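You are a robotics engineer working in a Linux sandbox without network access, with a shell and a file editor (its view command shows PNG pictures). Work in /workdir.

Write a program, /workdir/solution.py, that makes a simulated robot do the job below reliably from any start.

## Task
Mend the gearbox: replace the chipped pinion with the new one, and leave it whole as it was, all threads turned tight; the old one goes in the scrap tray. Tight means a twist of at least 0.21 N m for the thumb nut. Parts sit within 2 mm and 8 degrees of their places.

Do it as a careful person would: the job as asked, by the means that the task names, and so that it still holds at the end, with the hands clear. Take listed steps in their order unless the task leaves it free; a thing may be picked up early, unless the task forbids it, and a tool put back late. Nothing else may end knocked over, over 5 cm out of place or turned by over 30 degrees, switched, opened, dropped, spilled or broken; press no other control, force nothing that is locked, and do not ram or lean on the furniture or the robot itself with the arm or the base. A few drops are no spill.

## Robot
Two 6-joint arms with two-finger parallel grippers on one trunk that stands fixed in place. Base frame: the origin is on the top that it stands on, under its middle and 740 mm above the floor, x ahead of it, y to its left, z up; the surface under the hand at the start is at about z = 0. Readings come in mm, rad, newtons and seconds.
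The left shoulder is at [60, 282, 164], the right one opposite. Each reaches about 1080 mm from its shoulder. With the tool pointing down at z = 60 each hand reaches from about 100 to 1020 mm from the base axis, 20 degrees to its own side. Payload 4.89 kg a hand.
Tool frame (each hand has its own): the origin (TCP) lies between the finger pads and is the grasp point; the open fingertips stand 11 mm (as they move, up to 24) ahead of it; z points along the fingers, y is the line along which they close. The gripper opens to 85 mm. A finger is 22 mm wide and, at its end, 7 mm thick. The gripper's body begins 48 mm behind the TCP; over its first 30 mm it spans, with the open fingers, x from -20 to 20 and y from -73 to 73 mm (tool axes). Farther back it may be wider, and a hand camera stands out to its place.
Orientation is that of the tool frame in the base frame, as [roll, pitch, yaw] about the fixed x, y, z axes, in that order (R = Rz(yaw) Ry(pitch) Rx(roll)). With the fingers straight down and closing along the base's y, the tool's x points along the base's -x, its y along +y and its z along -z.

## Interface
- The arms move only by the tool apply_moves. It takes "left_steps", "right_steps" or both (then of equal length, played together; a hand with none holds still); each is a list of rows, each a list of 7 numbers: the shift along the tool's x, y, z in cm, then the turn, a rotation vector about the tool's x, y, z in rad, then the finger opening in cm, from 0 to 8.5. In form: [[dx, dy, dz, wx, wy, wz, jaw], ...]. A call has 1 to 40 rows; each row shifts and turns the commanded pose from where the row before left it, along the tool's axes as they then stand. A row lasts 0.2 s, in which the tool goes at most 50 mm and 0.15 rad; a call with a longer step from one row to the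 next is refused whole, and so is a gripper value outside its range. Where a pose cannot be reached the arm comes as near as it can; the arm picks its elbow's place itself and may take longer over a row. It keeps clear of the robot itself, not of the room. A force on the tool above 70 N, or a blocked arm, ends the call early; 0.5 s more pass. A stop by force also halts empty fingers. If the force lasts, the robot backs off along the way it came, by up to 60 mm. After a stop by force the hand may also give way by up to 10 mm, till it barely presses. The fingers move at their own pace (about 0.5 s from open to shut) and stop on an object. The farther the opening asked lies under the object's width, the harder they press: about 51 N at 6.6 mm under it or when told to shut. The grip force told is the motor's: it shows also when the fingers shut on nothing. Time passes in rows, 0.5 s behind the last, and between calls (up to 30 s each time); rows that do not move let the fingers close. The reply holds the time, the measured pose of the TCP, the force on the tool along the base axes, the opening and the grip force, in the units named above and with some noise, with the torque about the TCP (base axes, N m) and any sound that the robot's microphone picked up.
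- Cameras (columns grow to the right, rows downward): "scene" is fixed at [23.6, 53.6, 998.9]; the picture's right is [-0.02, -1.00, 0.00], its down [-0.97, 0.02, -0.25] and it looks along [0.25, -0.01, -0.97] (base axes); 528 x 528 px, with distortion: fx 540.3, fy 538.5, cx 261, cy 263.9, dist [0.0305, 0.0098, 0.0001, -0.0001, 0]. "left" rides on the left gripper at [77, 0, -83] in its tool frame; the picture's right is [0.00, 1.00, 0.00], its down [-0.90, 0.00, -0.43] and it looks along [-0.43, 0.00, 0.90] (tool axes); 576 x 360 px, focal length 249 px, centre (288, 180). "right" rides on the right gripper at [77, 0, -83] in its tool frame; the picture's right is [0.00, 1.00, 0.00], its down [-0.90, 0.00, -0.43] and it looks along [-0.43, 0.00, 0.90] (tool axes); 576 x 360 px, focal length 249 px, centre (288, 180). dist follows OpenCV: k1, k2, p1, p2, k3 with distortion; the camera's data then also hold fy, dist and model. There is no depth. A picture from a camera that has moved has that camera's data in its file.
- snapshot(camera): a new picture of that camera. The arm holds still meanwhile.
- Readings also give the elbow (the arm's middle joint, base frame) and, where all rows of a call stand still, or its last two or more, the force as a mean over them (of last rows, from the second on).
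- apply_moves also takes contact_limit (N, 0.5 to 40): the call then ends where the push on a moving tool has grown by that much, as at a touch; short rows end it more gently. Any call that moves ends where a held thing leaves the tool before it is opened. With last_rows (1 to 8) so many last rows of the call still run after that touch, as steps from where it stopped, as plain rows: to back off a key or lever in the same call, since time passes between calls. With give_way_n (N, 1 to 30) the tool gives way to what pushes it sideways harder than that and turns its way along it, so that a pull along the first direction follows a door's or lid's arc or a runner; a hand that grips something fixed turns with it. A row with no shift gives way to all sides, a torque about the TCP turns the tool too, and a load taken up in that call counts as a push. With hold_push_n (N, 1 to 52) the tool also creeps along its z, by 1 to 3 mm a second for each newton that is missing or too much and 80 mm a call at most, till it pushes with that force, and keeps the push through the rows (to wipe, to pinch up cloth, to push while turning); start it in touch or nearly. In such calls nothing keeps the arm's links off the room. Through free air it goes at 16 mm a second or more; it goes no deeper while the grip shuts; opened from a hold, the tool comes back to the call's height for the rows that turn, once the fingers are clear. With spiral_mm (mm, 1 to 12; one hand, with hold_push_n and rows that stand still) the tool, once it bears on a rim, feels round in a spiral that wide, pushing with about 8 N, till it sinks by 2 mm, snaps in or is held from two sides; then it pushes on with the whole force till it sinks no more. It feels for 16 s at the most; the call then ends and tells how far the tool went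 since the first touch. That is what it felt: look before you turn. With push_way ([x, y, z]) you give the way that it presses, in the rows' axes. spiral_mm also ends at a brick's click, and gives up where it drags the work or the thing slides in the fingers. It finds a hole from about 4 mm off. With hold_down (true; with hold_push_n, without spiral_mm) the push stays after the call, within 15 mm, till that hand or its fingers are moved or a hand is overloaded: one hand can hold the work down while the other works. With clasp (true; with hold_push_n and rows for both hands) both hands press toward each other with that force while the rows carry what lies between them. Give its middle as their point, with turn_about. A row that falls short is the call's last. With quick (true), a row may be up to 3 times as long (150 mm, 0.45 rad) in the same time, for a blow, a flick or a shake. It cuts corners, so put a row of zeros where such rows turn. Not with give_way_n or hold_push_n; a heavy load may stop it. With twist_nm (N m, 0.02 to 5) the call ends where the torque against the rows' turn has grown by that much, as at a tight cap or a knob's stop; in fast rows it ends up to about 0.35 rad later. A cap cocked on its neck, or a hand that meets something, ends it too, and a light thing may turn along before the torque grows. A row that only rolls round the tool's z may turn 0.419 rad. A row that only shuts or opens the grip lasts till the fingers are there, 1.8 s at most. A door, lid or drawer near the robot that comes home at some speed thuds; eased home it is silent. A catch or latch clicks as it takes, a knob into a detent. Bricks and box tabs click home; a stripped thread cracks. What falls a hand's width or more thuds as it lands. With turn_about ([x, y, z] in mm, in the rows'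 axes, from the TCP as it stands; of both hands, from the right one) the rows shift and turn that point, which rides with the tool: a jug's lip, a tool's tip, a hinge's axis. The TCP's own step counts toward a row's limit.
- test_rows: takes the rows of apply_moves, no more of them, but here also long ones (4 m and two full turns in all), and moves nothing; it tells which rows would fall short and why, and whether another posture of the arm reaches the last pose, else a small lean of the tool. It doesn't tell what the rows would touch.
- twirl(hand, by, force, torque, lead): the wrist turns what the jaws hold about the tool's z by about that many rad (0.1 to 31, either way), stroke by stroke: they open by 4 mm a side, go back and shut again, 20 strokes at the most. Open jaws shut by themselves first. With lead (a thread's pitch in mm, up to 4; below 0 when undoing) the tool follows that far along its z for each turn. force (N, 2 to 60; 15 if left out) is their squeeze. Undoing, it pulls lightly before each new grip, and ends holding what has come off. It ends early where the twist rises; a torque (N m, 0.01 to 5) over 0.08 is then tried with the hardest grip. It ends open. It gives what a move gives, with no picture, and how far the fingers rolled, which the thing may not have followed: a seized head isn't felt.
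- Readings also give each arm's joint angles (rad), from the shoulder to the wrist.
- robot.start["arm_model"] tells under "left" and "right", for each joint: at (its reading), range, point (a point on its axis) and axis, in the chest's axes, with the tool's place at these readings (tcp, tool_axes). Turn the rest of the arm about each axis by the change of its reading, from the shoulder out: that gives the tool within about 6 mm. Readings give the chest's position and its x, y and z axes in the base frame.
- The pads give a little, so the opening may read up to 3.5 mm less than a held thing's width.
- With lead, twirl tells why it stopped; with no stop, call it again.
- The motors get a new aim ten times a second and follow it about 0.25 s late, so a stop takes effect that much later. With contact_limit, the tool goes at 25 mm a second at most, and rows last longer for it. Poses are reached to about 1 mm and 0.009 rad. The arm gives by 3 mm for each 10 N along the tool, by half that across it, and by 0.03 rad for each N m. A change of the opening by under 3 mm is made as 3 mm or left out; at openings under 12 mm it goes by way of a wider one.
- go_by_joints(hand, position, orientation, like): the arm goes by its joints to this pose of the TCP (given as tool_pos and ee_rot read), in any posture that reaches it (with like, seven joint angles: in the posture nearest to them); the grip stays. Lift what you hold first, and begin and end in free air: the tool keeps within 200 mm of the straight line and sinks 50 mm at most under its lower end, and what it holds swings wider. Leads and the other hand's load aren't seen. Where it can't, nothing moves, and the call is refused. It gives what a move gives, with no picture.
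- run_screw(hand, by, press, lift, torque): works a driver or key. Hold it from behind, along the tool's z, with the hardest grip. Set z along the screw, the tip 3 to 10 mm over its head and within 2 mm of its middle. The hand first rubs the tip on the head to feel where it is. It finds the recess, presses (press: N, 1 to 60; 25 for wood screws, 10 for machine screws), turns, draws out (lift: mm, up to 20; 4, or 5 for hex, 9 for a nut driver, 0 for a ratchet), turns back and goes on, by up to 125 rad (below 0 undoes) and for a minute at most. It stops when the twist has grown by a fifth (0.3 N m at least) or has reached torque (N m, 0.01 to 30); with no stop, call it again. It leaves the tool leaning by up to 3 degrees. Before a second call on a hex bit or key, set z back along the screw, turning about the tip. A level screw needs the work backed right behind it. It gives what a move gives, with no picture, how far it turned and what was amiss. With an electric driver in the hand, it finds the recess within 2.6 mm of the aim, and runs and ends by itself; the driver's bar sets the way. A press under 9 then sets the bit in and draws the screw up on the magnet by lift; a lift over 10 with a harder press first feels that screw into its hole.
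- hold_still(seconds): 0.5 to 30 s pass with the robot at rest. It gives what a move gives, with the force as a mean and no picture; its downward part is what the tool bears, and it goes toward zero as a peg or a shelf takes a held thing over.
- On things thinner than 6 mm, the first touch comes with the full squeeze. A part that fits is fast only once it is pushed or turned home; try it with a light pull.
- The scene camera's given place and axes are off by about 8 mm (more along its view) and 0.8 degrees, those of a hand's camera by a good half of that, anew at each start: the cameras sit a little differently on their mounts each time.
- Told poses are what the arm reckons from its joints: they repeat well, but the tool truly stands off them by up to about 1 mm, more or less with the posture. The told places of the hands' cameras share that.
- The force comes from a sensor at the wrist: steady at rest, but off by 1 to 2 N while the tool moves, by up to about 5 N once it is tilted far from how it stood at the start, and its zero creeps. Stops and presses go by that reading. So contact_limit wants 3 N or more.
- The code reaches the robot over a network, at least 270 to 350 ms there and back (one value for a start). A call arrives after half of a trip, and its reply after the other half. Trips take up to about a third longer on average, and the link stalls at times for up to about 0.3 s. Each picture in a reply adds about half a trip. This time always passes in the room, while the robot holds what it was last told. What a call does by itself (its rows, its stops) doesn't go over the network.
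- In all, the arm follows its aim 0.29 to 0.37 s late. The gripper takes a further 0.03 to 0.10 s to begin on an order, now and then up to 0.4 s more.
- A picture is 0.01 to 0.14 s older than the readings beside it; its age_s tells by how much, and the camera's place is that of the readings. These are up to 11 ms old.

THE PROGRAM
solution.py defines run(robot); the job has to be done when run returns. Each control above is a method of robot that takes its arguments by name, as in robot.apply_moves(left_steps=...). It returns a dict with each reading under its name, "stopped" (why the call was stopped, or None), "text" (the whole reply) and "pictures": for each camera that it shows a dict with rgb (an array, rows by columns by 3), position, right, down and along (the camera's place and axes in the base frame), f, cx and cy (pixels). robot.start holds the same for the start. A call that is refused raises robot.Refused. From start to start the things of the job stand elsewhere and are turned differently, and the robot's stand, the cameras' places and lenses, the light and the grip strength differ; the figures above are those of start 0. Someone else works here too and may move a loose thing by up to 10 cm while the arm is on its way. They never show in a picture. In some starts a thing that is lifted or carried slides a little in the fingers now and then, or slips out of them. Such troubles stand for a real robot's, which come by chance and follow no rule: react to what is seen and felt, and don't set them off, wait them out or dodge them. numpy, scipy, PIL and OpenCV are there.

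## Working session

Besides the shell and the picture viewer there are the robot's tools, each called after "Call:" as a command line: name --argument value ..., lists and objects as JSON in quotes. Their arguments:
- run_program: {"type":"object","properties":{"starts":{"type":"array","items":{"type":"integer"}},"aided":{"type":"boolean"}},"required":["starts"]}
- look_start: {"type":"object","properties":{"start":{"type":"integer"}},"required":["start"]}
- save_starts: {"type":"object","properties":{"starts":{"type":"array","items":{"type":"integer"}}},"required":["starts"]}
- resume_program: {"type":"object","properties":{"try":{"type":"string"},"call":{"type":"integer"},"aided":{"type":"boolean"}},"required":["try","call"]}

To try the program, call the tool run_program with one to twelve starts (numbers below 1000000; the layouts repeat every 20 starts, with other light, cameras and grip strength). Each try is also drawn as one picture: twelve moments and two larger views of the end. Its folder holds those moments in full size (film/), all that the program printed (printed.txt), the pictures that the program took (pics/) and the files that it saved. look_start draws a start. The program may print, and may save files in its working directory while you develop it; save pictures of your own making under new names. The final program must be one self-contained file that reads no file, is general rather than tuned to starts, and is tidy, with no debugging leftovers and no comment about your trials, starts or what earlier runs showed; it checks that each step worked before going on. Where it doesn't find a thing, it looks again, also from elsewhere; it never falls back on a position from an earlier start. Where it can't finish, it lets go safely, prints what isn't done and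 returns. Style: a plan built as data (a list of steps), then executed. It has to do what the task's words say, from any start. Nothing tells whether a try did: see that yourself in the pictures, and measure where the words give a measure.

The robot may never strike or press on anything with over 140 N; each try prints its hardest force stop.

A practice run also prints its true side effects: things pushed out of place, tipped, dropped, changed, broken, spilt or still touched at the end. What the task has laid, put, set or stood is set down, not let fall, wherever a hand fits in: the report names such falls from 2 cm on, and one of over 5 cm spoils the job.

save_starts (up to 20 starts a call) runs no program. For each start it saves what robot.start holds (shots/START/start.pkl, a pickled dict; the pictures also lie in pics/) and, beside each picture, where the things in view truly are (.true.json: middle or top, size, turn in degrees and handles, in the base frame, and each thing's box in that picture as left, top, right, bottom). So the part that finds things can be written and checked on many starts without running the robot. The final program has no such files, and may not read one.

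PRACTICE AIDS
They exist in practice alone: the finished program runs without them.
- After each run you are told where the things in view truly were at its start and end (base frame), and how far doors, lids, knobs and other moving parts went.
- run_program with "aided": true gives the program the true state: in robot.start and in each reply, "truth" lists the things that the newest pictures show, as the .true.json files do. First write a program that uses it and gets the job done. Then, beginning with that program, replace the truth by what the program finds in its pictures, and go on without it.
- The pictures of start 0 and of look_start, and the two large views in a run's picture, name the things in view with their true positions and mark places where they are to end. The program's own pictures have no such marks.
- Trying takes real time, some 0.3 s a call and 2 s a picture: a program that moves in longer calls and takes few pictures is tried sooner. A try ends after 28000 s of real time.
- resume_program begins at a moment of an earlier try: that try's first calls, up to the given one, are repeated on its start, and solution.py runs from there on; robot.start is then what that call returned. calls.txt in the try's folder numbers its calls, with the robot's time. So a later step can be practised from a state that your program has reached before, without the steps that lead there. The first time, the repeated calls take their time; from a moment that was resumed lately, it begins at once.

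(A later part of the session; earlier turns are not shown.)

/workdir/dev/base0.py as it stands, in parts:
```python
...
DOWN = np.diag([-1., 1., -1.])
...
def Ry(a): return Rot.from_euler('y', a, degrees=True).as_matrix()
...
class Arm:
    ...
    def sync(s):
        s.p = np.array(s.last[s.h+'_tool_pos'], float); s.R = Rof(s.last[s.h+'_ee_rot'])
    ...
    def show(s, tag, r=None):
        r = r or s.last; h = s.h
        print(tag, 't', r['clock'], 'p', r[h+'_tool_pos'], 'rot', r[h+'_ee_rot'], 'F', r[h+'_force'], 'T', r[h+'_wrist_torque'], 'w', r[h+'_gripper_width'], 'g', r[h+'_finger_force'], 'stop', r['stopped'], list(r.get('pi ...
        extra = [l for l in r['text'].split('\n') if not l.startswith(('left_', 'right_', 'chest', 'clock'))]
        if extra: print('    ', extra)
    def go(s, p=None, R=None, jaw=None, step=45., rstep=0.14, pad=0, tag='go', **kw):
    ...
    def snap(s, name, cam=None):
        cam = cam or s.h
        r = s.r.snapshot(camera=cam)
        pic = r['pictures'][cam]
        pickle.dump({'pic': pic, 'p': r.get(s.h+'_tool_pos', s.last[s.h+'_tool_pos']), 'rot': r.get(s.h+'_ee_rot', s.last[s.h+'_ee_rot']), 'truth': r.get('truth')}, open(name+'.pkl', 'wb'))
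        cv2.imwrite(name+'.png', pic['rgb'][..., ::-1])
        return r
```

Call:
run_program --starts '[0]' --aided true

```text
start 0: the program ran to its end; ended at 48 s after 38 calls; force stops 0; side effects: none; picture: runs/002_start0/film.png
truly, at the start (base frame, mm): ring gear middle [300.0, 120.0, 25.0], turned -90.0 degrees; sun gear middle [300.0, 120.0, 49.0], turned -90.0 degrees; pinion middle [313.0, -100.0, 14.0], turned 110.0 degrees; pinion middle [338.0, 120.0, 30.0], turned 10.0 degrees; pinion middle [281.0, 152.0, 30.0], turned 130.0 degrees; pin spider middle [309.0, 120.0, 54.0], turned -90.0 degrees; bearing bridge middle [300.0, 120.0, 71.0], turned -90.0 degrees; thumb nut middle [300.0, 215.0, 87.0], turned -90.0 degrees; thumb nut middle [300.0, 25.0, 87.0], turned -90.0 degrees; drive knob middle [300.0, 120.0, 94.0], turned -90.0 degrees; chipped pinion middle [281.0, 88.0, 30.0], turned -110.0 degrees; scrap tray top [177.0, -96.0, 4.0], turned -125.0 degrees; gearbox leaflet middle [585.0, 116.0, 133.0], turned -77.0 degrees; shim carton middle [710.0, 450.0, 22.0], turned -96.0 degrees; circlip carton middle [710.0, -210.0, 30.0], turned -86.0 degrees; seal carton middle [710.0, 565.0, 26.0], turned -91.0 degrees
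truly, at the end (base frame, mm): ring gear middle [300.0, 120.0, 25.0], turned -90.0 degrees; sun gear middle [300.0, 120.0, 49.0], turned -90.0 degrees; pinion middle [313.0, -100.0, 14.0], turned 110.0 degrees; pinion middle [338.0, 120.0, 30.0], turned 10.0 degrees; pinion middle [281.0, 152.0, 30.0], turned 130.0 degrees; pin spider middle [309.0, 120.0, 54.0], turned -90.0 degrees; bearing bridge middle [300.0, 120.0, 71.0], turned -90.0 degrees; thumb nut middle [300.0, 215.0, 87.0], turned -90.0 degrees; thumb nut middle [300.0, 25.0, 87.0], turned -90.0 degrees; drive knob middle [300.0, 120.0, 94.0], turned -90.0 degrees; chipped pinion middle [281.0, 88.0, 30.0], turned -110.0 degrees; scrap tray top [177.0, -96.0, 4.0], turned -125.0 degrees; gearbox leaflet middle [585.0, 116.0, 133.0], turned -77.0 degrees; shim carton middle [710.0, 450.0, 22.0], turned -96.0 degrees; circlip carton middle [710.0, -210.0, 30.0], turned -86.0 degrees; seal carton middle [710.0, 565.0, 26.0], turned -91.0 degrees
1.92, -4.014]"]
v4 t 26.5 p [299.8, 124.9, 148.2] rot [-3.138, 0.0, 1.569] F [0.1, -0.1, -0.5] T [0.01, 0.03, 0.02] w 85.2 g 0.1 stop None []
     ["left joints allow a turn about the tool's z of: [1.92, -4.014]"]
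go t 28.1 p [299.9, 124.9, 148.2] rot [-3.138, 0.0, 1.569] F [0.1, 0.0, -0.2] T [0.0, 0.02, 0.02] w 85.2 g 0.1 stop None []
     ["left joints allow a turn about the tool's z of: [1.92, -4.014]"]
go t 31.5 p [333.3, 119.9, 148.2] rot [-3.138, -0.433, -3.141] F [-0.8, -0.3, 0.6] T [0.09, -0.14, 0.0] w 85.2 g 0.1 stop None []
     ["left joints allow a turn about the tool's z of: [3.316, -2.618]"]
v5 t 32.6 p [333.0, 120.2, 141.7] rot [-3.138, -0.433, 3.138] F [-0.6, -0.3, 0.8] T [0.09, -0.12, 0.0] w 85.2 g 0.0 stop None []
     ["left joints allow a turn about the tool's z of: [3.316, -2.618]"]
go t 35.0 p [333.3, 120.1, 299.8] rot [-3.14, 0.003, -3.142] F [0.5, 0.0, -0.6] T [0.01, 0.09, 0.01] w 85.2 g 0.1 stop None []
     ["left joints allow a turn about the tool's z of: [3.491, -2.443]"]
go t 37.1 p [531.0, 216.3, 248.6] rot [-3.14, 0.429, -2.915] F [0.3, -0.3, -0.4] T [0.05, -0.02, 0.04] w 85.2 g 0.1 stop None []
     ["left joints allow a turn about the tool's z of: [3.491, -2.618]"]
go t 39.1 p [555.8, 108.5, 249.0] rot [3.14, 0.434, -2.915] F [0.6, 0.4, -0.3] T [-0.06, 0.03, 0.01] w 85.2 g 0.1 stop None []
     ["left joints allow a turn about the tool's z of: [3.665, -2.443]"]
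go t 41.2 p [575.0, 25.0, 248.9] rot [-3.141, 0.434, -2.915] F [0.4, 0.8, -0.5] T [-0.11, 0.02, -0.03] w 85.2 g 0.2 stop None []
     ['left hand out of reach, approached as far as the arm can: row 3 (row 3: the arm would meet the other arm; short by 24.0 mm and 0.0 rad)', "left joints allow a turn about the tool's z of: [3.665, -2.269]"]
go t 42.8 p [573.9, 25.4, 247.9] rot [-3.14, 0.435, -2.915] F [1.0, 0.3, -0.2] T [-0.04, 0.12, 0.03] w 85.2 g 0.0 stop None []
     ['left hand out of reach, approached as far as the arm can: row 1 (row 1: the arm would meet the other arm; short by 43.0 mm and 0.0 rad)', "left joints allow a turn about the tool's z of: [3.665, -2.269]"]
go t 44.8 p [549.3, 132.7, 247.6] rot [-3.136, 0.435, -2.915] F [1.4, 0.0, -0.5] T [-0.01, 0.12, 0.05] w 85.2 g 0.1 stop None []
     ["left joints allow a turn about the tool's z of: [3.491, -2.443]"]
go t 47.0 p [524.5, 240.1, 247.3] rot [-3.141, 0.438, -2.918] F [1.0, -0.1, 0.0] T [0.02, 0.13, 0.07] w 85.2 g 0.1 stop None []
     ["left joints allow a turn about the tool's z of: [3.316, -2.618]"]
```

```bash
cd /workdir/runs/002_start0; ls . pics film; head -40 printed.txt | cut -c1-250; cat calls.txt | head; cat > /workdir/dev/mont.py <<'EOF'
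import sys, cv2, numpy as np
# usage: mont.py out cols scale [crop x0,y0,x1,y1|-] files...
out, cols, sc, crop = sys.argv[1], int(sys.argv[2]), float(sys.argv[3]), sys.argv[4]
ims=[]
for f in sys.argv[5:]:
    im=cv2.imread(f)
    if crop!='-':
        x0,y0,x1,y1=map(int,crop.split(',')); im=im[y0:y1,x0:x1]
    im=cv2.resize(im,None,fx=sc,fy=sc,interpolation=cv2.INTER_CUBIC)
    cv2.putText(im,'/'.join(f.split('/')[-2:])[-40:],(4,14),0,0.45,(0,255,255),1)
    ims.append(im)
h=max(i.shape[0] for i in ims); w=max(i.shape[1] for i in ims)
rows=(len(ims)+cols-1)//cols
W=np.zeros((rows*h,cols*w,3),np.uint8)
for k,im in enumerate(ims): W[(k//cols)*h:(k//cols)*h+im.shape[0],(k%cols)*w:(k%cols)*w+im.shape[1]]=im
cv2.imwrite(out,W)
EOF
python3 /workdir/dev/mont.py /tmp/a.png 2 1.7 - v0.png v1.png v2.png v3.png v4.png v5.png; python3 /workdir/dev/mont.py /tmp/b.png 2 1.7 - l0.png l1.png l2.png l3.png l4.png l5.png
```

```text
.:
calls.txt
film
film.png
l0.pkl
l0.png
l1.pkl
l1.png
l2.pkl
l2.png
l3.pkl
l3.png
l4.pkl
l4.png
l5.pkl
l5.png
pics
printed.txt
solution.py
v0.pkl
v0.png
v1.pkl
v1.png
v2.pkl
v2.png
v3.pkl
v3.png
v4.pkl
v4.png
v5.pkl
v5.png

film:
00_0s.png
01_6s.png
02_12s.png
03_12s.png
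04_17s.png
05_22s.png
06_28s.png
07_35s.png
08_41s.png
09_41s.png
10_47s.png
11_48s.png

pics:
000_left.json
000_left.png
000_right.json
000_right.png
000_scene.json
000_scene.png
006_left.json
006_left.png
010_left.json
010_left.png
015_left.json
015_left.png
021_left.json
021_left.png
025_left.json
025_left.png
030_left.json
030_left.png
034_left.json
034_left.png
036_left.json
036_left.png
039_left.json
039_left.png
041_left.json
041_left.png
043_left.json
043_left.png
046_left.json
046_left.png
['Refused', 'start']
go t 1.6 p [399.8, 200.2, 329.8] rot [3.14, 0.002, 3.142] F [0.4, 0.5, 0.4] T [-0.05, 0.08, 0.0] w 85.2 g 0.1 stop None []
     ["left joints allow a turn about the tool's z of: [3.142, -2.793]"]
go t 2.7 p [400.1, 200.2, 329.9] rot [3.142, 0.0, 3.142] F [0.4, 0.4, 0.4] T [-0.03, 0.08, -0.01] w 85.2 g 0.0 stop None []
     ["left joints allow a turn about the tool's z of: [3.142, -2.793]"]
go t 4.4 p [265.0, 120.0, 329.6] rot [3.14, 0.002, 3.142] F [0.5, 0.6, -0.1] T [-0.07, 0.09, 0.02] w 85.2 g 0.0 stop None []
     ["left joints allow a turn about the tool's z of: [3.665, -2.443]"]
v0 t 6.0 p [264.7, 120.0, 211.5] rot [3.14, -0.002, 3.142] F [0.2, 0.2, 0.3] T [0.01, 0.04, 0.03] w 85.2 g 0.0 stop None []
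     ["left joints allow a turn about the tool's z of: [3.665, -2.443]"]
taken
dict_keys(['stopped', 'text', 'taken', 'truth', 'pictures'])
go t 7.5 p [264.8, 120.0, 211.8] rot [3.142, 0.0, 3.142] F [-0.1, 0.1, 0.3] T [0.03, 0.01, 0.04] w 85.2 g 0.1 stop None []
     ["left joints allow a turn about the tool's z of: [3.665, -2.443]"]
go t 8.7 p [295.5, 120.1, 211.7] rot [3.142, -0.002, 3.142] F [-0.5, -0.1, -0.3] T [0.04, -0.07, 0.02] w 85.2 g 0.0 stop None []
     ["left joints allow a turn about the tool's z of: [3.491, -2.443]"]
v1 t 10.0 p [294.9, 120.2, 148.2] rot [3.14, -0.002, 3.142] F [0.1, 0.0, 0.3] T [0.04, 0.0, 0.02] w 85.2 g 0.0 stop None []
     ["left joints allow a turn about the tool's z of: [3.491, -2.443]"]
go t 11.6 p [295.0, 120.1, 148.4] rot [3.142, 0.0, 3.142] F [0.0, 0.1, 0.2] T [0.01, 0.0, 0.02] w 85.2 g 0.1 stop None []
     ["left joints allow a turn about the tool's z of: [3.491, -2.443]"]
go t 14.2 p [297.4, 116.5, 148.2] rot [3.14, 0.0, -2.098] F [0.0, 0.3, -0.1] T [-0.01, 0.0, 0.01] w 85.2 g 0.2 stop None []
     ["left joints allow a turn about the tool's z of: [4.538, -1.396]"]
v2 t 15.3 p [297.4, 116.4, 148.2] rot [3.14, 0.0, -2.098] F [0.4, 0.4, 0.0] T [-0.04, 0.06, -0.01] w 85.2 g 0.0 stop None []
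     ["left joints allow a turn about the tool's z of: [4.538, -1.396]"]
go t 17.0 p [297.4, 116.4, 148.2] rot [3.14, 0.0, -2.098] F [0.3, 0.2, 0.0] T [-0.01, 0.05, 0.0] w 85.2 g 0.1 stop None []
     ["left joints allow a turn about the tool's z of: [4.538, -1.396]"]
go t 20.9 p [297.2, 124.0, 148.3] rot [-3.138, 0.0, 2.096] F [-0.1, -0.2, 0.5] T [0.05, -0.02, 0.02] w 85.2 g 0.1 stop None []
     ["left joints allow a turn about the tool's z of: [2.443, -3.491]"]
v3 t 22.0 p [297.2, 124.0, 148.3] rot [-3.138, 0.0, 2.098] F [0.1, -0.1, 0.1] T [0.03, 0.02, 0.01] w 85.2 g 0.0 stop None []
     ["left joints allow a turn about the tool's z of: [2.443, -3.491]"]
go t 23.6 p [297.2, 124.0, 148.3] rot [-3.138, 0.0, 2.098] F [0.4, -0.4, 0.1] T [0.08, 0.06, 0.03] w 85.2 g 0.0 stop None []
     ["left joints allow a turn about the tool's z of: [2.443, -3.491]"]
go t 25.4 p [299.9, 124.9, 148.2] rot [-3.138, 0.0, 1.565] F [-0.1, 0.3, -0.5] T [-0.05, 0.0, 0.02] w 85.2 g 0.1 stop None []
     ["left joints allow a turn about the tool's z of: [1.92, -4.014]"]
v4 t 26.5 p [299.8, 124.9, 148.2] rot [-3.138, 0.0, 1.569] F [0.1, -0.1, -0.5] T [0.01, 0.03, 0.02] w 85.2 g 0.1 stop None []
     ["left joints allow a turn about the tool's z of: [1.92, -4.014]"]
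go t 28.1 p [299.9, 124.9, 148.2] rot [-3.138, 0.0, 1.569] F [0.1, 0.0, -0.2] T [0.0, 0.02, 0.02] w 85.2 g 0.1 stop None []
     ["left joints allow a turn about the tool's z of: [1.92, -4.014]"]
go t 31.5 p [333.3, 119.9, 148.2] rot [-3.138, -0.433, -3.141] F [-0.8, -0.3, 0.6] T [0.09, -0.14, 0.0] w 85.2 g 0.1 stop None []
     ["left joints allow a turn about the tool's z of: [3.316, -2.618]"]
v5 t 32.6 p [333.0, 120.2, 141.7] rot [-3.138, -0.433, 3.138] F [-0.6, -0.3, 0.8] T [0.09, -0.12, 0.0] w 85.2 g 0.0 stop None []
1 1.6 s apply_moves
2 2.7 s apply_moves
3 4.4 s apply_moves
4 6.0 s apply_moves
5 6.3 s snapshot
6 7.5 s apply_moves
7 8.7 s apply_moves
8 10.0 s apply_moves
9 10.3 s snapshot
10 11.6 s apply_moves
```

View /tmp/a.png

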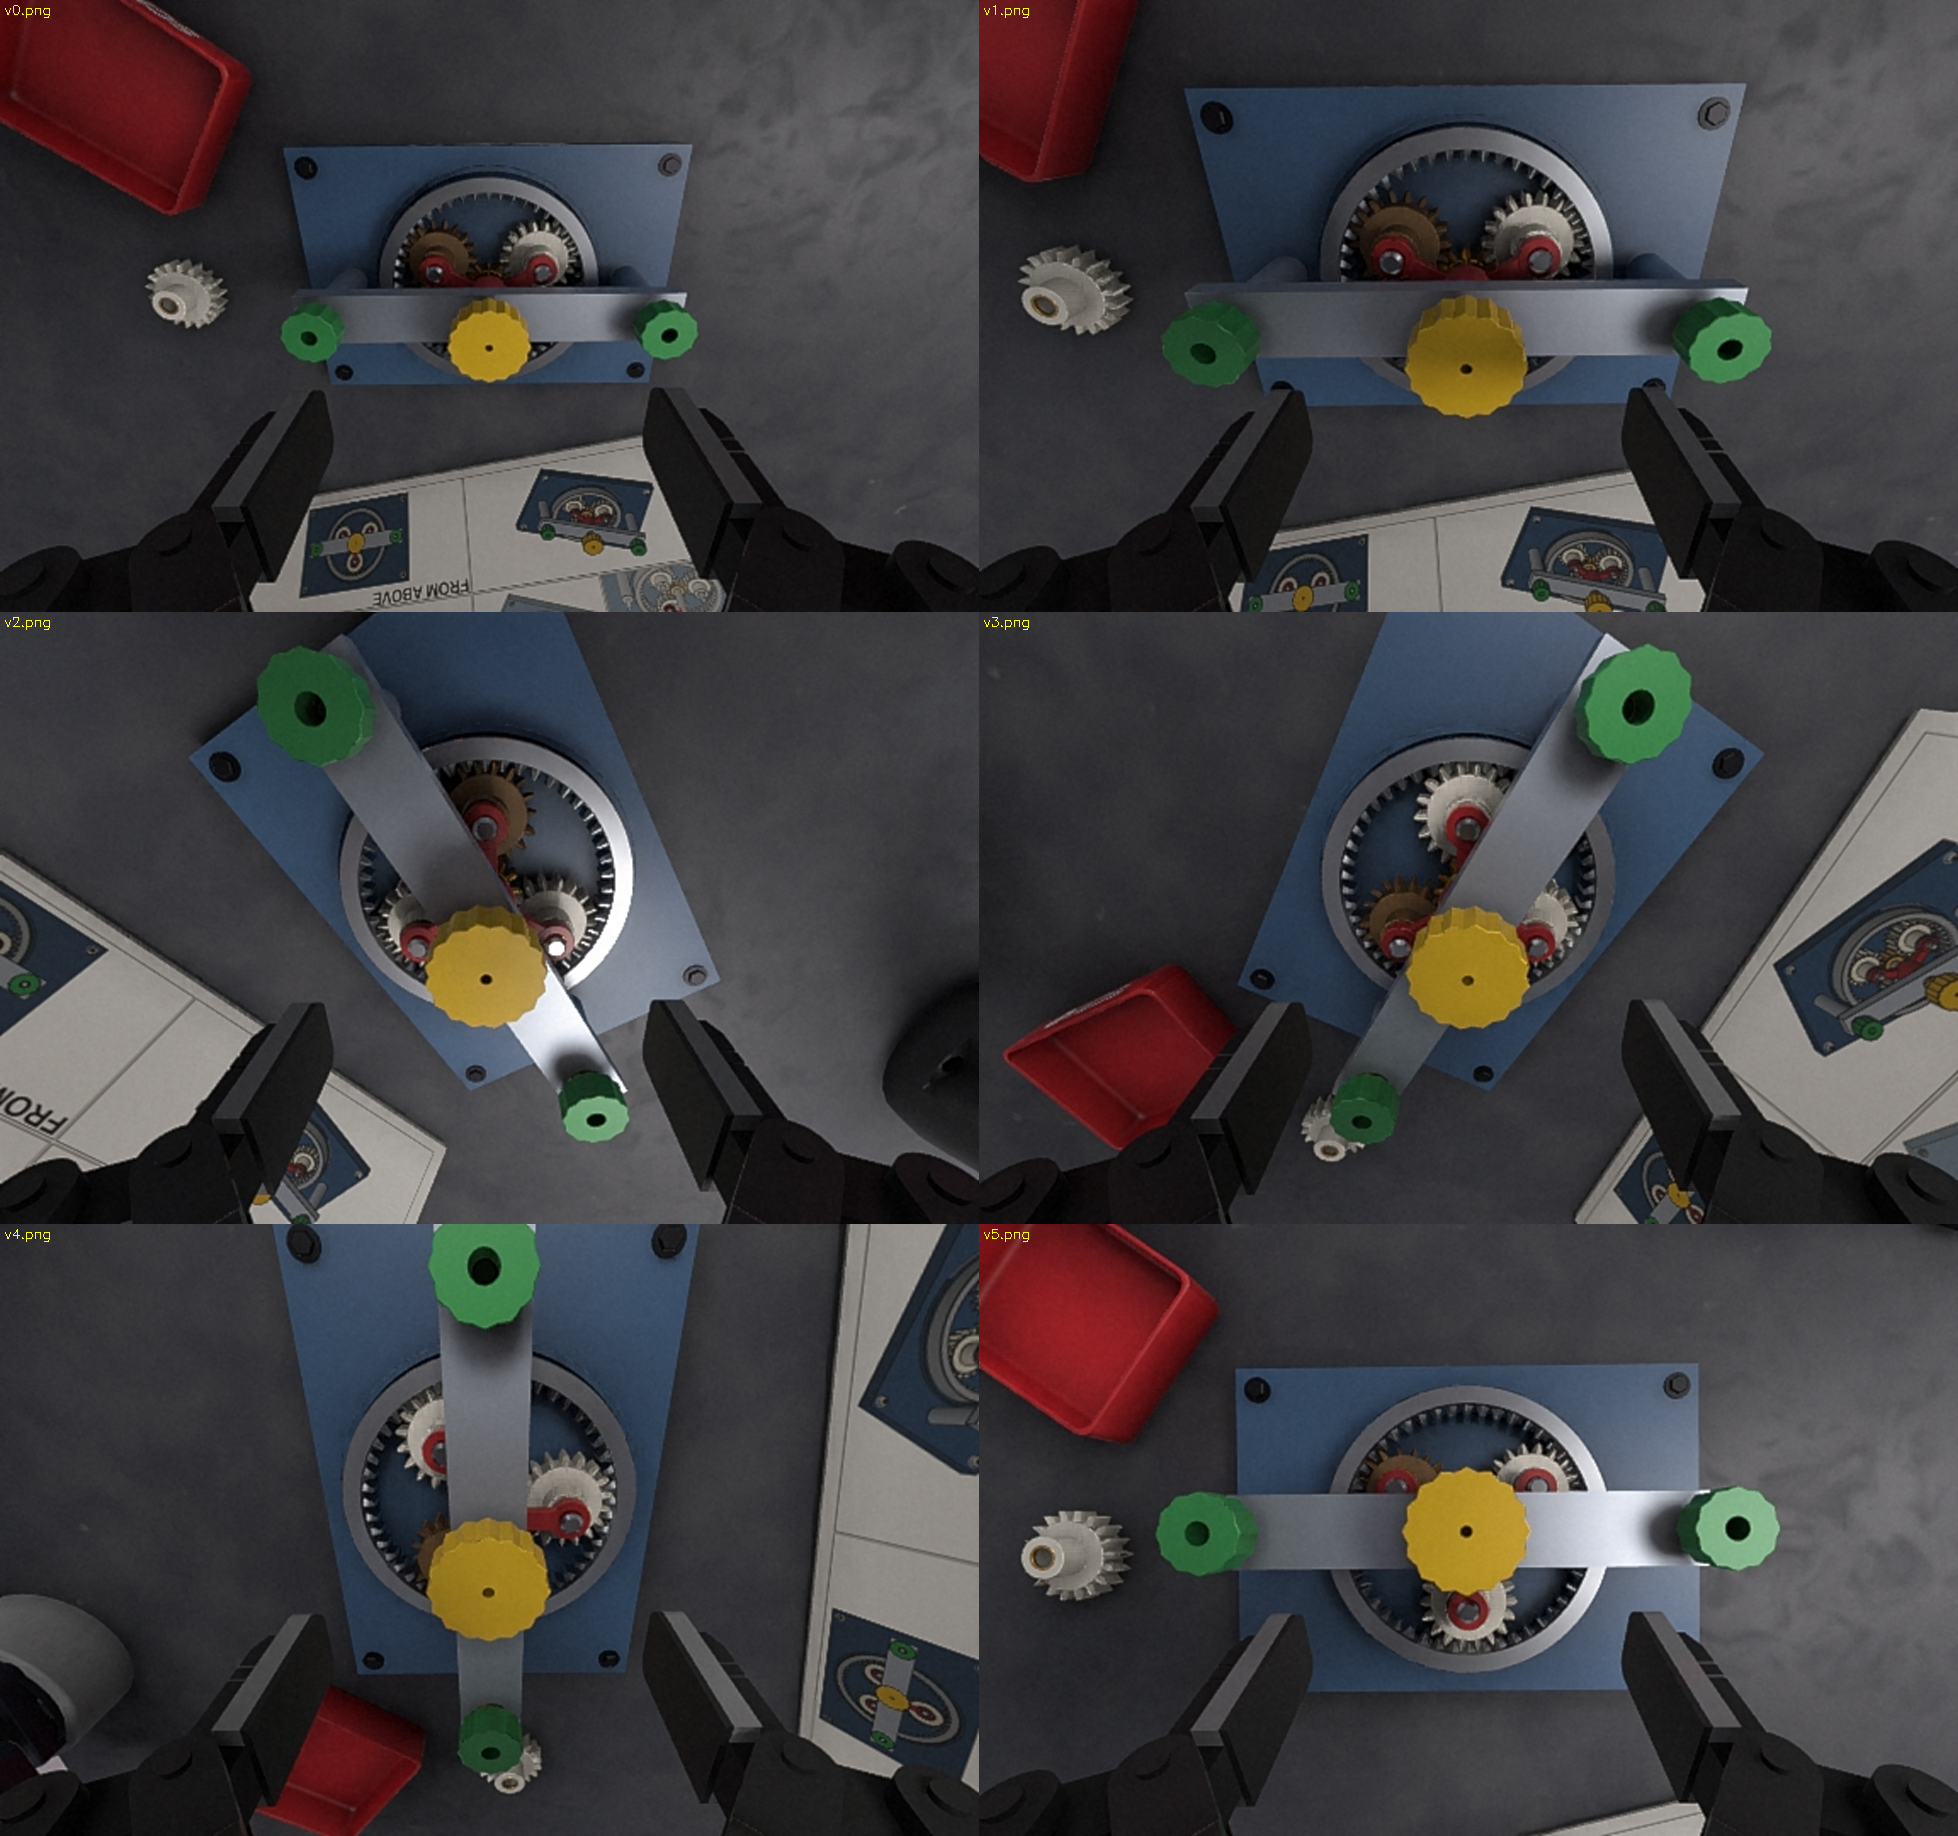

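View /tmp/b.png

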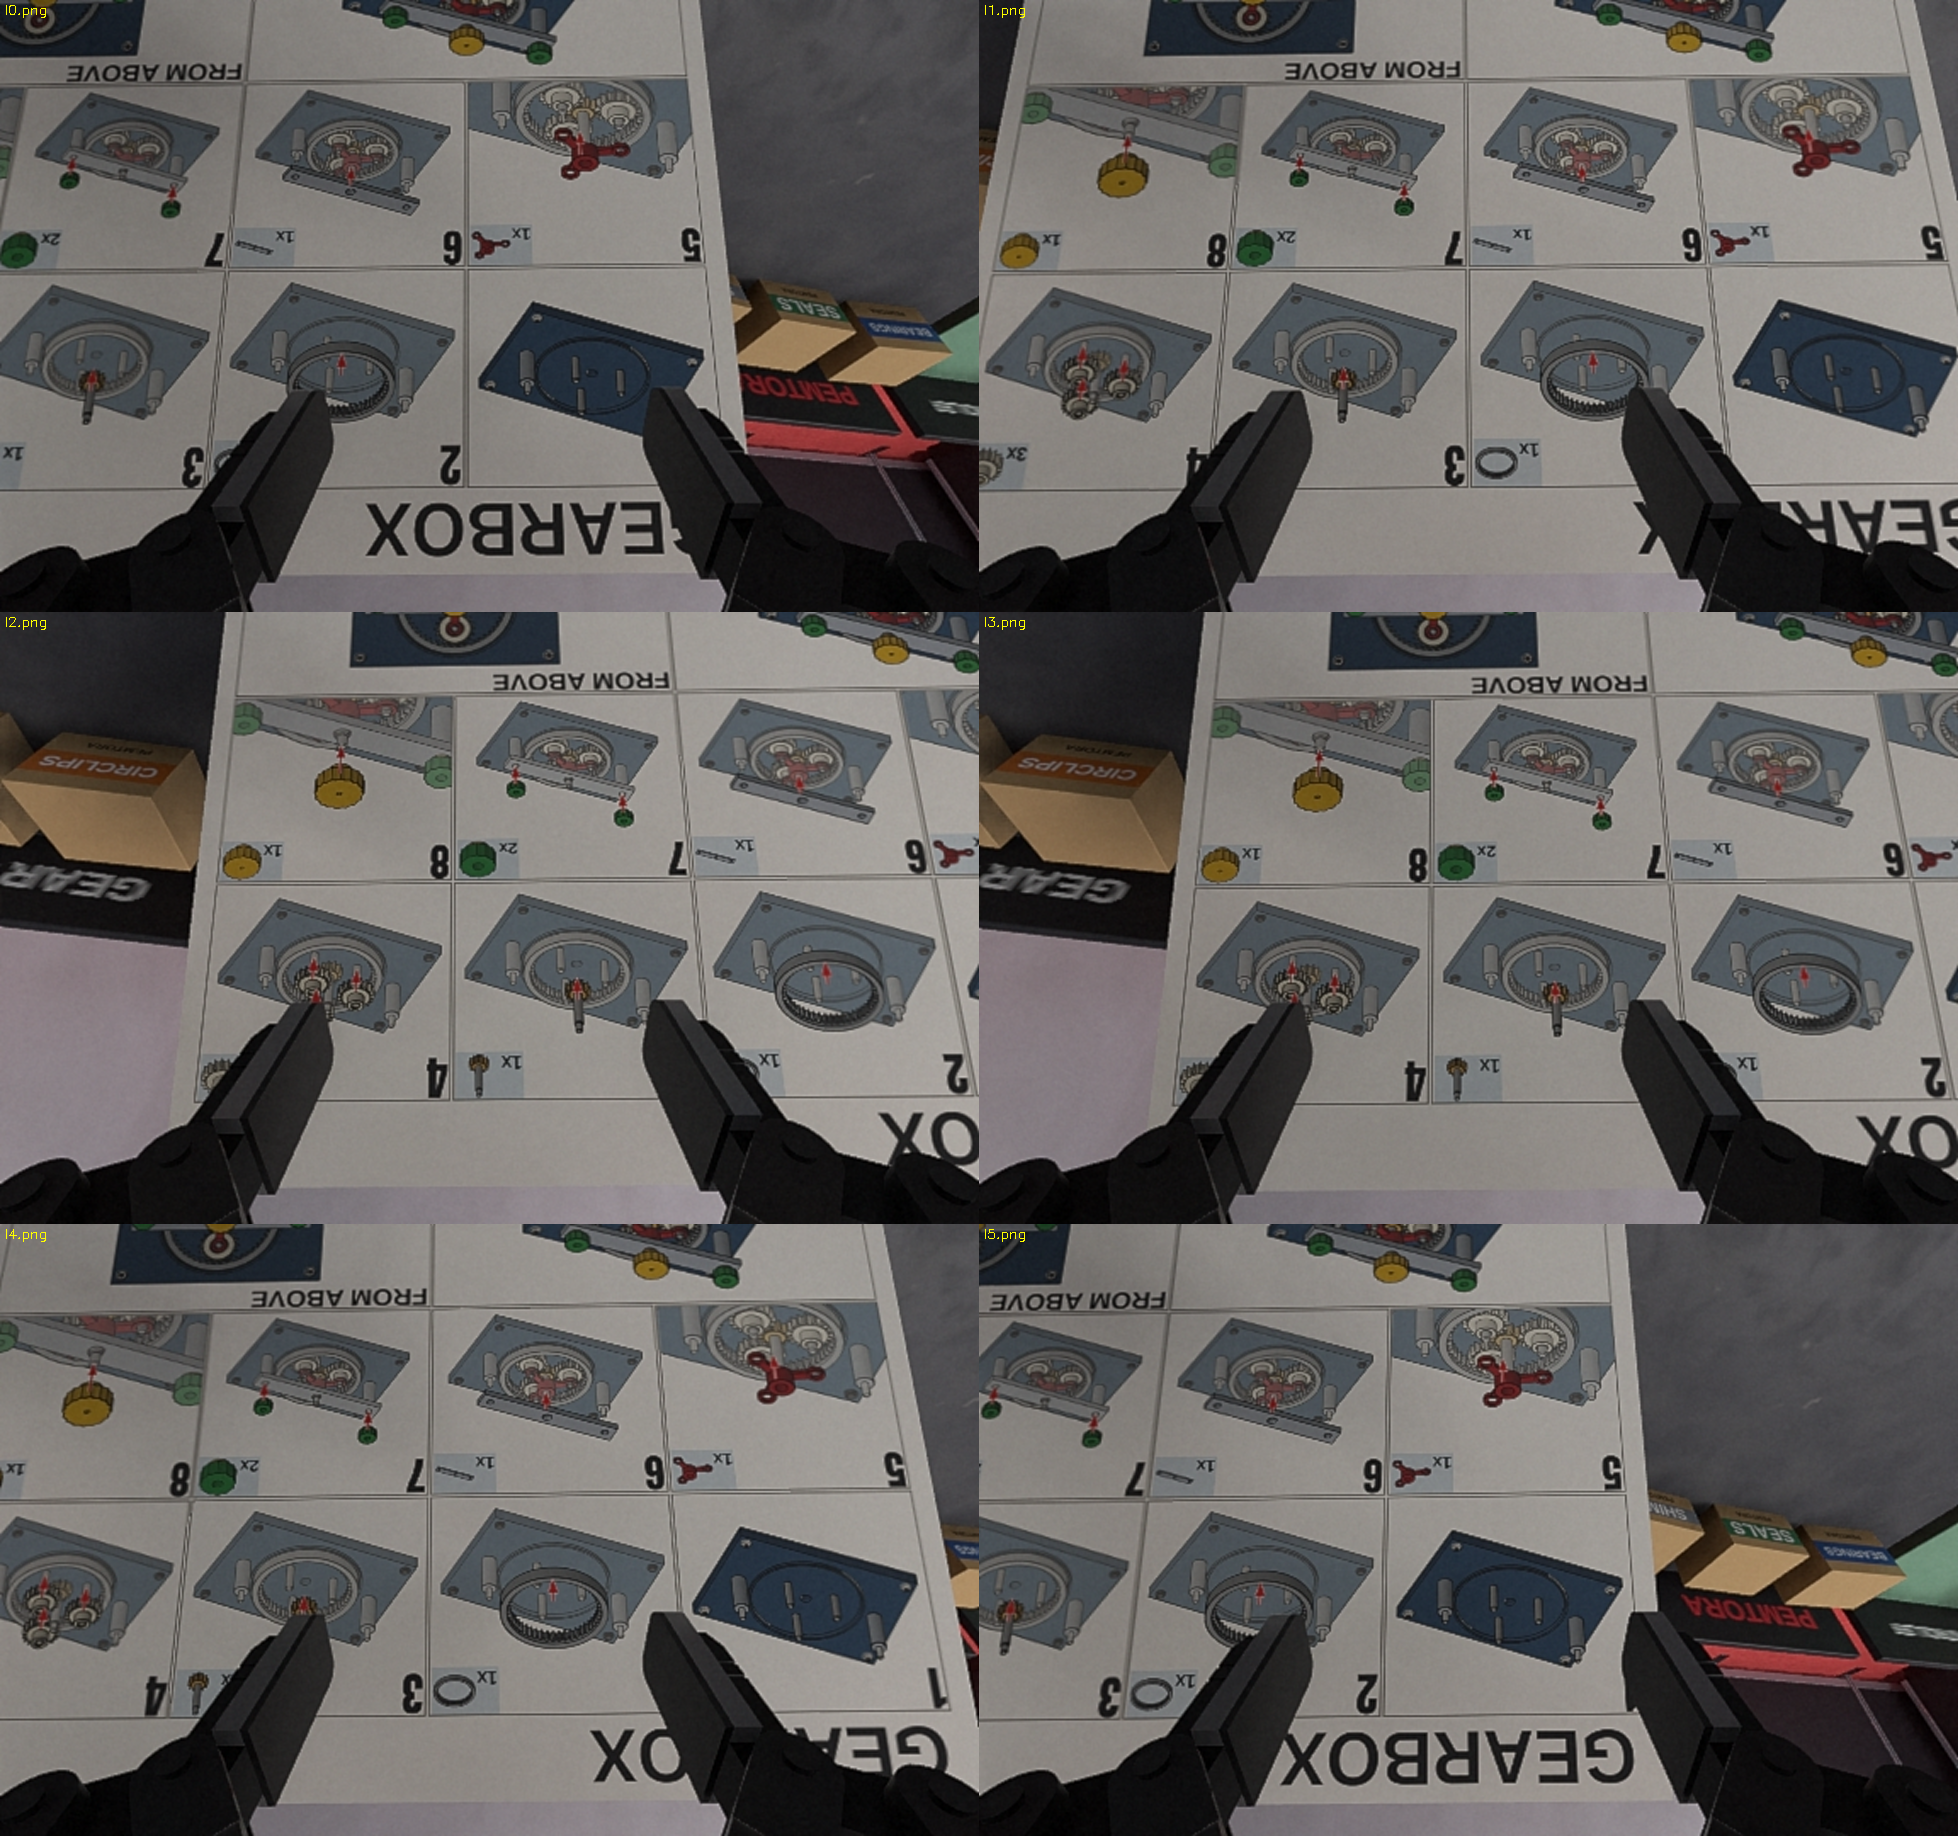

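```bash
cd /workdir/runs/002_start0; python3 -c "
import cv2,numpy as np
a=cv2.imread('l2.png')[40:170,125:400][::-1,::-1]
b=cv2.imread('l2.png')[160:290,125:400][::-1,::-1]
cv2.imwrite('/tmp/a.png',cv2.resize(np.vstack([a,b]),None,fx=4.5,fy=4.5,interpolation=cv2.INTER_CUBIC))"
```

```text
(no output)
```

View /tmp/a.png

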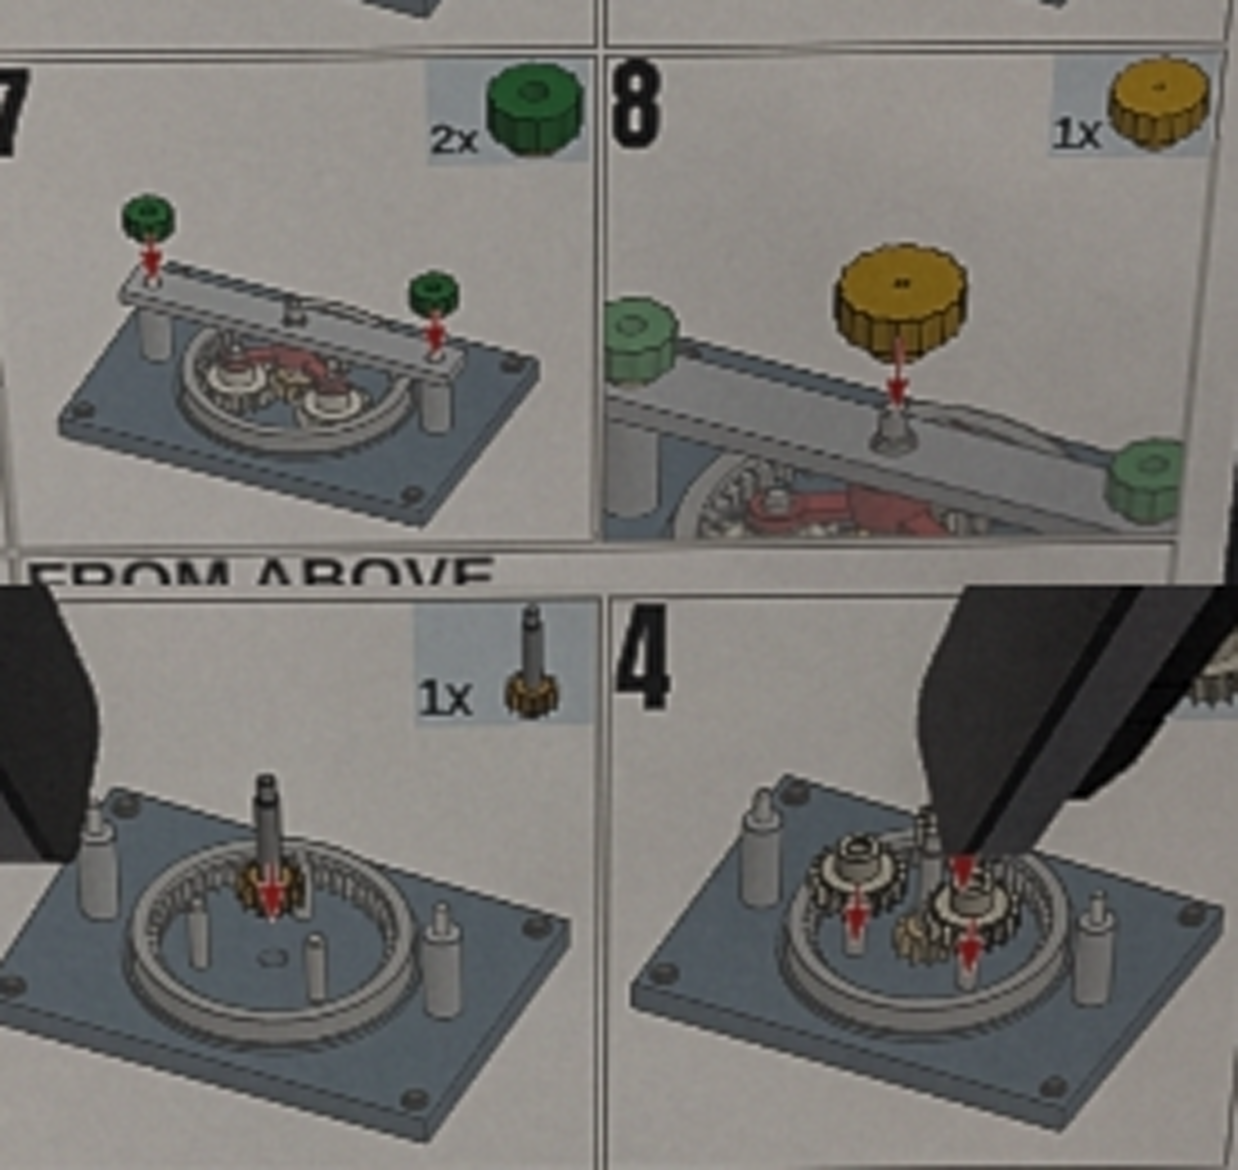

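```bash
cd /workdir && python3 - <<'EOF'
s=open('dev/base0.py').read()
s=s.replace("if not l.startswith(('left_', 'right_', 'chest', 'clock'))]","if not l.startswith(('left_', 'right_', 'chest', 'clock')) and 'joints allow' not in l]")
s=s.replace(", list(r.get('pictures', {})))",")")
s+='''
    def call(s, name, tag=None, **kw):
        s.last = getattr(s.r, name)(**kw); s.sync(); s.show(tag or name); return s.last
def truth(r, names):
    for t in r.get('truth') or []:
        if any(n in t['name'] for n in names): print('      TRUE', t['name'], t.get('centre', t.get('top')), 'yaw', t['yaw'], 'tilt', t.get('tilt'), t.get('foot_top_z'))
'''
open('dev/base0.py','w').write(s)
EOF
cat > dev/e2.py <<'EOF'
def run(robot):
    a = Arm(robot, 'left')
    G = np.array([300., 120, 0])
    a.go([400, 250, 300], DOWN)
    a.go(G+[0,0,170], DOWN, jaw=60)
    a.go(G+[0,0,113], step=20, pad=1)
    a.snap('k0')
    a.go(jaw=34, tag='grip')
    a.snap('k1')
    for i in range(8):
        a.go(a.p+[0,0,2], pad=2, tag='pull')
    a.go(G+[0,0,160])
    r=a.snap('k2'); truth(r, ['knob','sun'])
    a.go([300, 330, 160]); a.go([300,330,45])
    a.go([300,330,25], contact_limit=4, step=3, tag='set')
    a.go(jaw=60)
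    a.go([300,330,120]); r=a.snap('k3'); truth(r, ['knob','sun'])
    a.go([300,330,160])
    a.go(G+[0,0,130]); a.snap('s0')
    a.go(G+[40,0,125], Ry(10)@DOWN); a.snap('s1')
    a.go(G+[0,0,150], DOWN)
    a.go(G+[0,95,150], jaw=45)
    a.go(G+[0,95,104], step=20, pad=1)
    a.snap('n0')
    r=a.call('twirl', hand='left', by=-6.28, force=30, torque=1.0, lead=-1.25); print(r['text']); print(r.keys())
    r=a.snap('n1'); truth(r, ['nut'])
    r=a.call('twirl', hand='left', by=-6.28, force=30, lead=-1.25)
    r=a.snap('n2'); truth(r, ['nut'])
EOF
cat dev/base0.py dev/e2.py > solution.py
```

```text
(no output)
```

Call:
run_program --starts '[0]' --aided true

```text
start 0: the program ran to its end; ended at 116 s after 35 calls; force stops 0; side effects: none; picture: runs/003_start0/film.png
truly, at the start (base frame, mm): ring gear middle [300.0, 120.0, 25.0], turned -90.0 degrees; sun gear middle [300.0, 120.0, 49.0], turned -90.0 degrees; pinion middle [313.0, -100.0, 14.0], turned 110.0 degrees; pinion middle [338.0, 120.0, 30.0], turned 10.0 degrees; pinion middle [281.0, 152.0, 30.0], turned 130.0 degrees; pin spider middle [309.0, 120.0, 54.0], turned -90.0 degrees; bearing bridge middle [300.0, 120.0, 71.0], turned -90.0 degrees; thumb nut middle [300.0, 215.0, 87.0], turned -90.0 degrees; thumb nut middle [300.0, 25.0, 87.0], turned -90.0 degrees; drive knob middle [300.0, 120.0, 94.0], turned -90.0 degrees; chipped pinion middle [281.0, 88.0, 30.0], turned -110.0 degrees; scrap tray top [177.0, -96.0, 4.0], turned -125.0 degrees; gearbox leaflet middle [585.0, 116.0, 133.0], turned -77.0 degrees; shim carton middle [710.0, 450.0, 22.0], turned -96.0 degrees; circlip carton middle [710.0, -210.0, 30.0], turned -86.0 degrees; seal carton middle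 [710.0, 565.0, 26.0], turned -91.0 degrees
truly, at the end (base frame, mm): ring gear middle [300.0, 120.0, 25.0], turned -90.0 degrees; sun gear middle [300.0, 120.0, 49.0], turned -91.0 degrees; pinion middle [313.0, -100.0, 14.0], turned 110.0 degrees; pinion middle [337.0, 120.0, 30.0], turned 10.0 degrees; pinion middle [281.0, 152.0, 30.0], turned 130.0 degrees; pin spider middle [309.0, 120.0, 54.0], turned -90.0 degrees; bearing bridge middle [300.0, 120.0, 71.0], turned -90.0 degrees; thumb nut middle [300.0, 215.0, 89.0], turned -90.0 degrees; thumb nut middle [300.0, 25.0, 87.0], turned -90.0 degrees; drive knob middle [301.0, 328.0, 14.0], turned -91.0 degrees; chipped pinion middle [281.0, 88.0, 30.0], turned -110.0 degrees; scrap tray top [177.0, -96.0, 4.0], turned -125.0 degrees; gearbox leaflet middle [585.0, 116.0, 133.0], turned -77.0 degrees; scrap tray middle [177.0, -96.0, 15.0], turned -125.0 degrees; circlip carton middle [710.0, -210.0, 30.0], turned -86.0 degrees
 rot [-3.14, 0.0, 3.142] F [0.3, 0.3, 0.0] T [-0.02, 0.05, 0.03] w 60.0 g 0.1 stop None
go t 35.9 p [339.4, 120.5, 124.7] rot [-3.141, -0.174, -3.142] F [-0.2, -0.5, 0.1] T [0.07, -0.04, 0.02] w 60.0 g 0.1 stop None
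go t 37.7 p [299.7, 120.4, 150.0] rot [-3.138, -0.004, -3.142] F [0.7, -0.2, -0.7] T [0.03, 0.1, 0.01] w 60.0 g 0.1 stop None
go t 39.2 p [299.0, 214.7, 149.3] rot [-3.136, -0.005, -3.142] F [-0.2, -0.7, 0.3] T [0.11, -0.03, 0.03] w 44.9 g 0.0 stop None
go t 41.0 p [299.8, 215.4, 103.8] rot [-3.14, -0.005, -3.142] F [-0.1, 0.0, 0.7] T [-0.01, 0.01, 0.01] w 44.9 g 0.0 stop None
twirl t 78.7 p [299.5, 215.1, 105.3] rot [-3.14, -0.005, 3.136] F [0.4, -0.5, -0.2] T [0.08, 0.07, 0.03] w 44.4 g 0.0 stop None
     ['fingers rolled: -6.283', 'strokes: 4']
clock: 78.7
left_tool_pos: [299.5, 215.1, 105.3]
left_ee_rot: [-3.14, -0.005, 3.136]
left_force: [0.4, -0.5, -0.2]
left_mean force: [0.53, -0.41, -0.02]
left_wrist_torque: [0.08, 0.07, 0.03]
left_gripper_width: 44.4
left_finger_force: 0.0
left_joint angles: [0.267, -0.335, 0.0, 2.494, 2.154, 1.569, 0.262]
left_elbow: [-77.0, 449.9, 565.0]
right_tool_pos: [463.4, -106.2, 367.0]
right_ee_rot: [3.141, 0.002, 3.141]
right_force: [-0.2, 0.0, 0.1]
right_mean force: [-0.25, 0.0, 0.05]
right_wrist_torque: [-0.02, -0.02, 0.01]
right_gripper_width: 85.2
right_finger_force: 0.1
right_joint angles: [0.396, 0.003, 0.0, 1.517, 1.522, 1.571, 0.396]
right_elbow: [58.0, -413.0, 589.0]
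chest position: [0.1, -0.1, 164.0]
chest axes: [[1.0, 0.0, 0.0], [0.0, 1.0, 0.0], [0.0, 0.0, 1.0]]
fingers rolled: -6.283
strokes: 4
dict_keys(['stopped', 'text', 'clock', 'left_tool_pos', 'left_ee_rot', 'left_force', 'left_mean force', 'left_wrist_torque', 'left_gripper_width', 'left_finger_force', 'left_joint angles', 'left_elbow', 'right_tool_pos', 'right_ee_rot', 'right_force', 'right_mean force', 'right_wrist_torque', 'right_gripper_width', 'right_finger_force', 'right_joint angles', 'right_elbow', 'chest position', 'chest axes', 'fingers rolled', 'strokes', 'truth', 'pictures'])
      TRUE thumb nut [300.0, 215.0, 88.0] yaw -90.0 tilt 0 [77.0, 98.0]
      TRUE thumb nut [300.0, 25.0, 87.0] yaw -90.0 tilt 0 [76.0, 97.0]
twirl t 115.8 p [300.3, 215.0, 106.6] rot [-3.14, -0.009, 3.13] F [0.2, 0.1, -0.2] T [-0.01, 0.05, 0.02] w 44.4 g 0.0 stop None
     ['fingers rolled: -6.283', 'strokes: 4']
      TRUE thumb nut [300.0, 215.0, 89.0] yaw -90.0 tilt 0 [79.0, 100.0]
      TRUE thumb nut [300.0, 25.0, 87.0] yaw -90.0 tilt 0 [76.0, 97.0]
```

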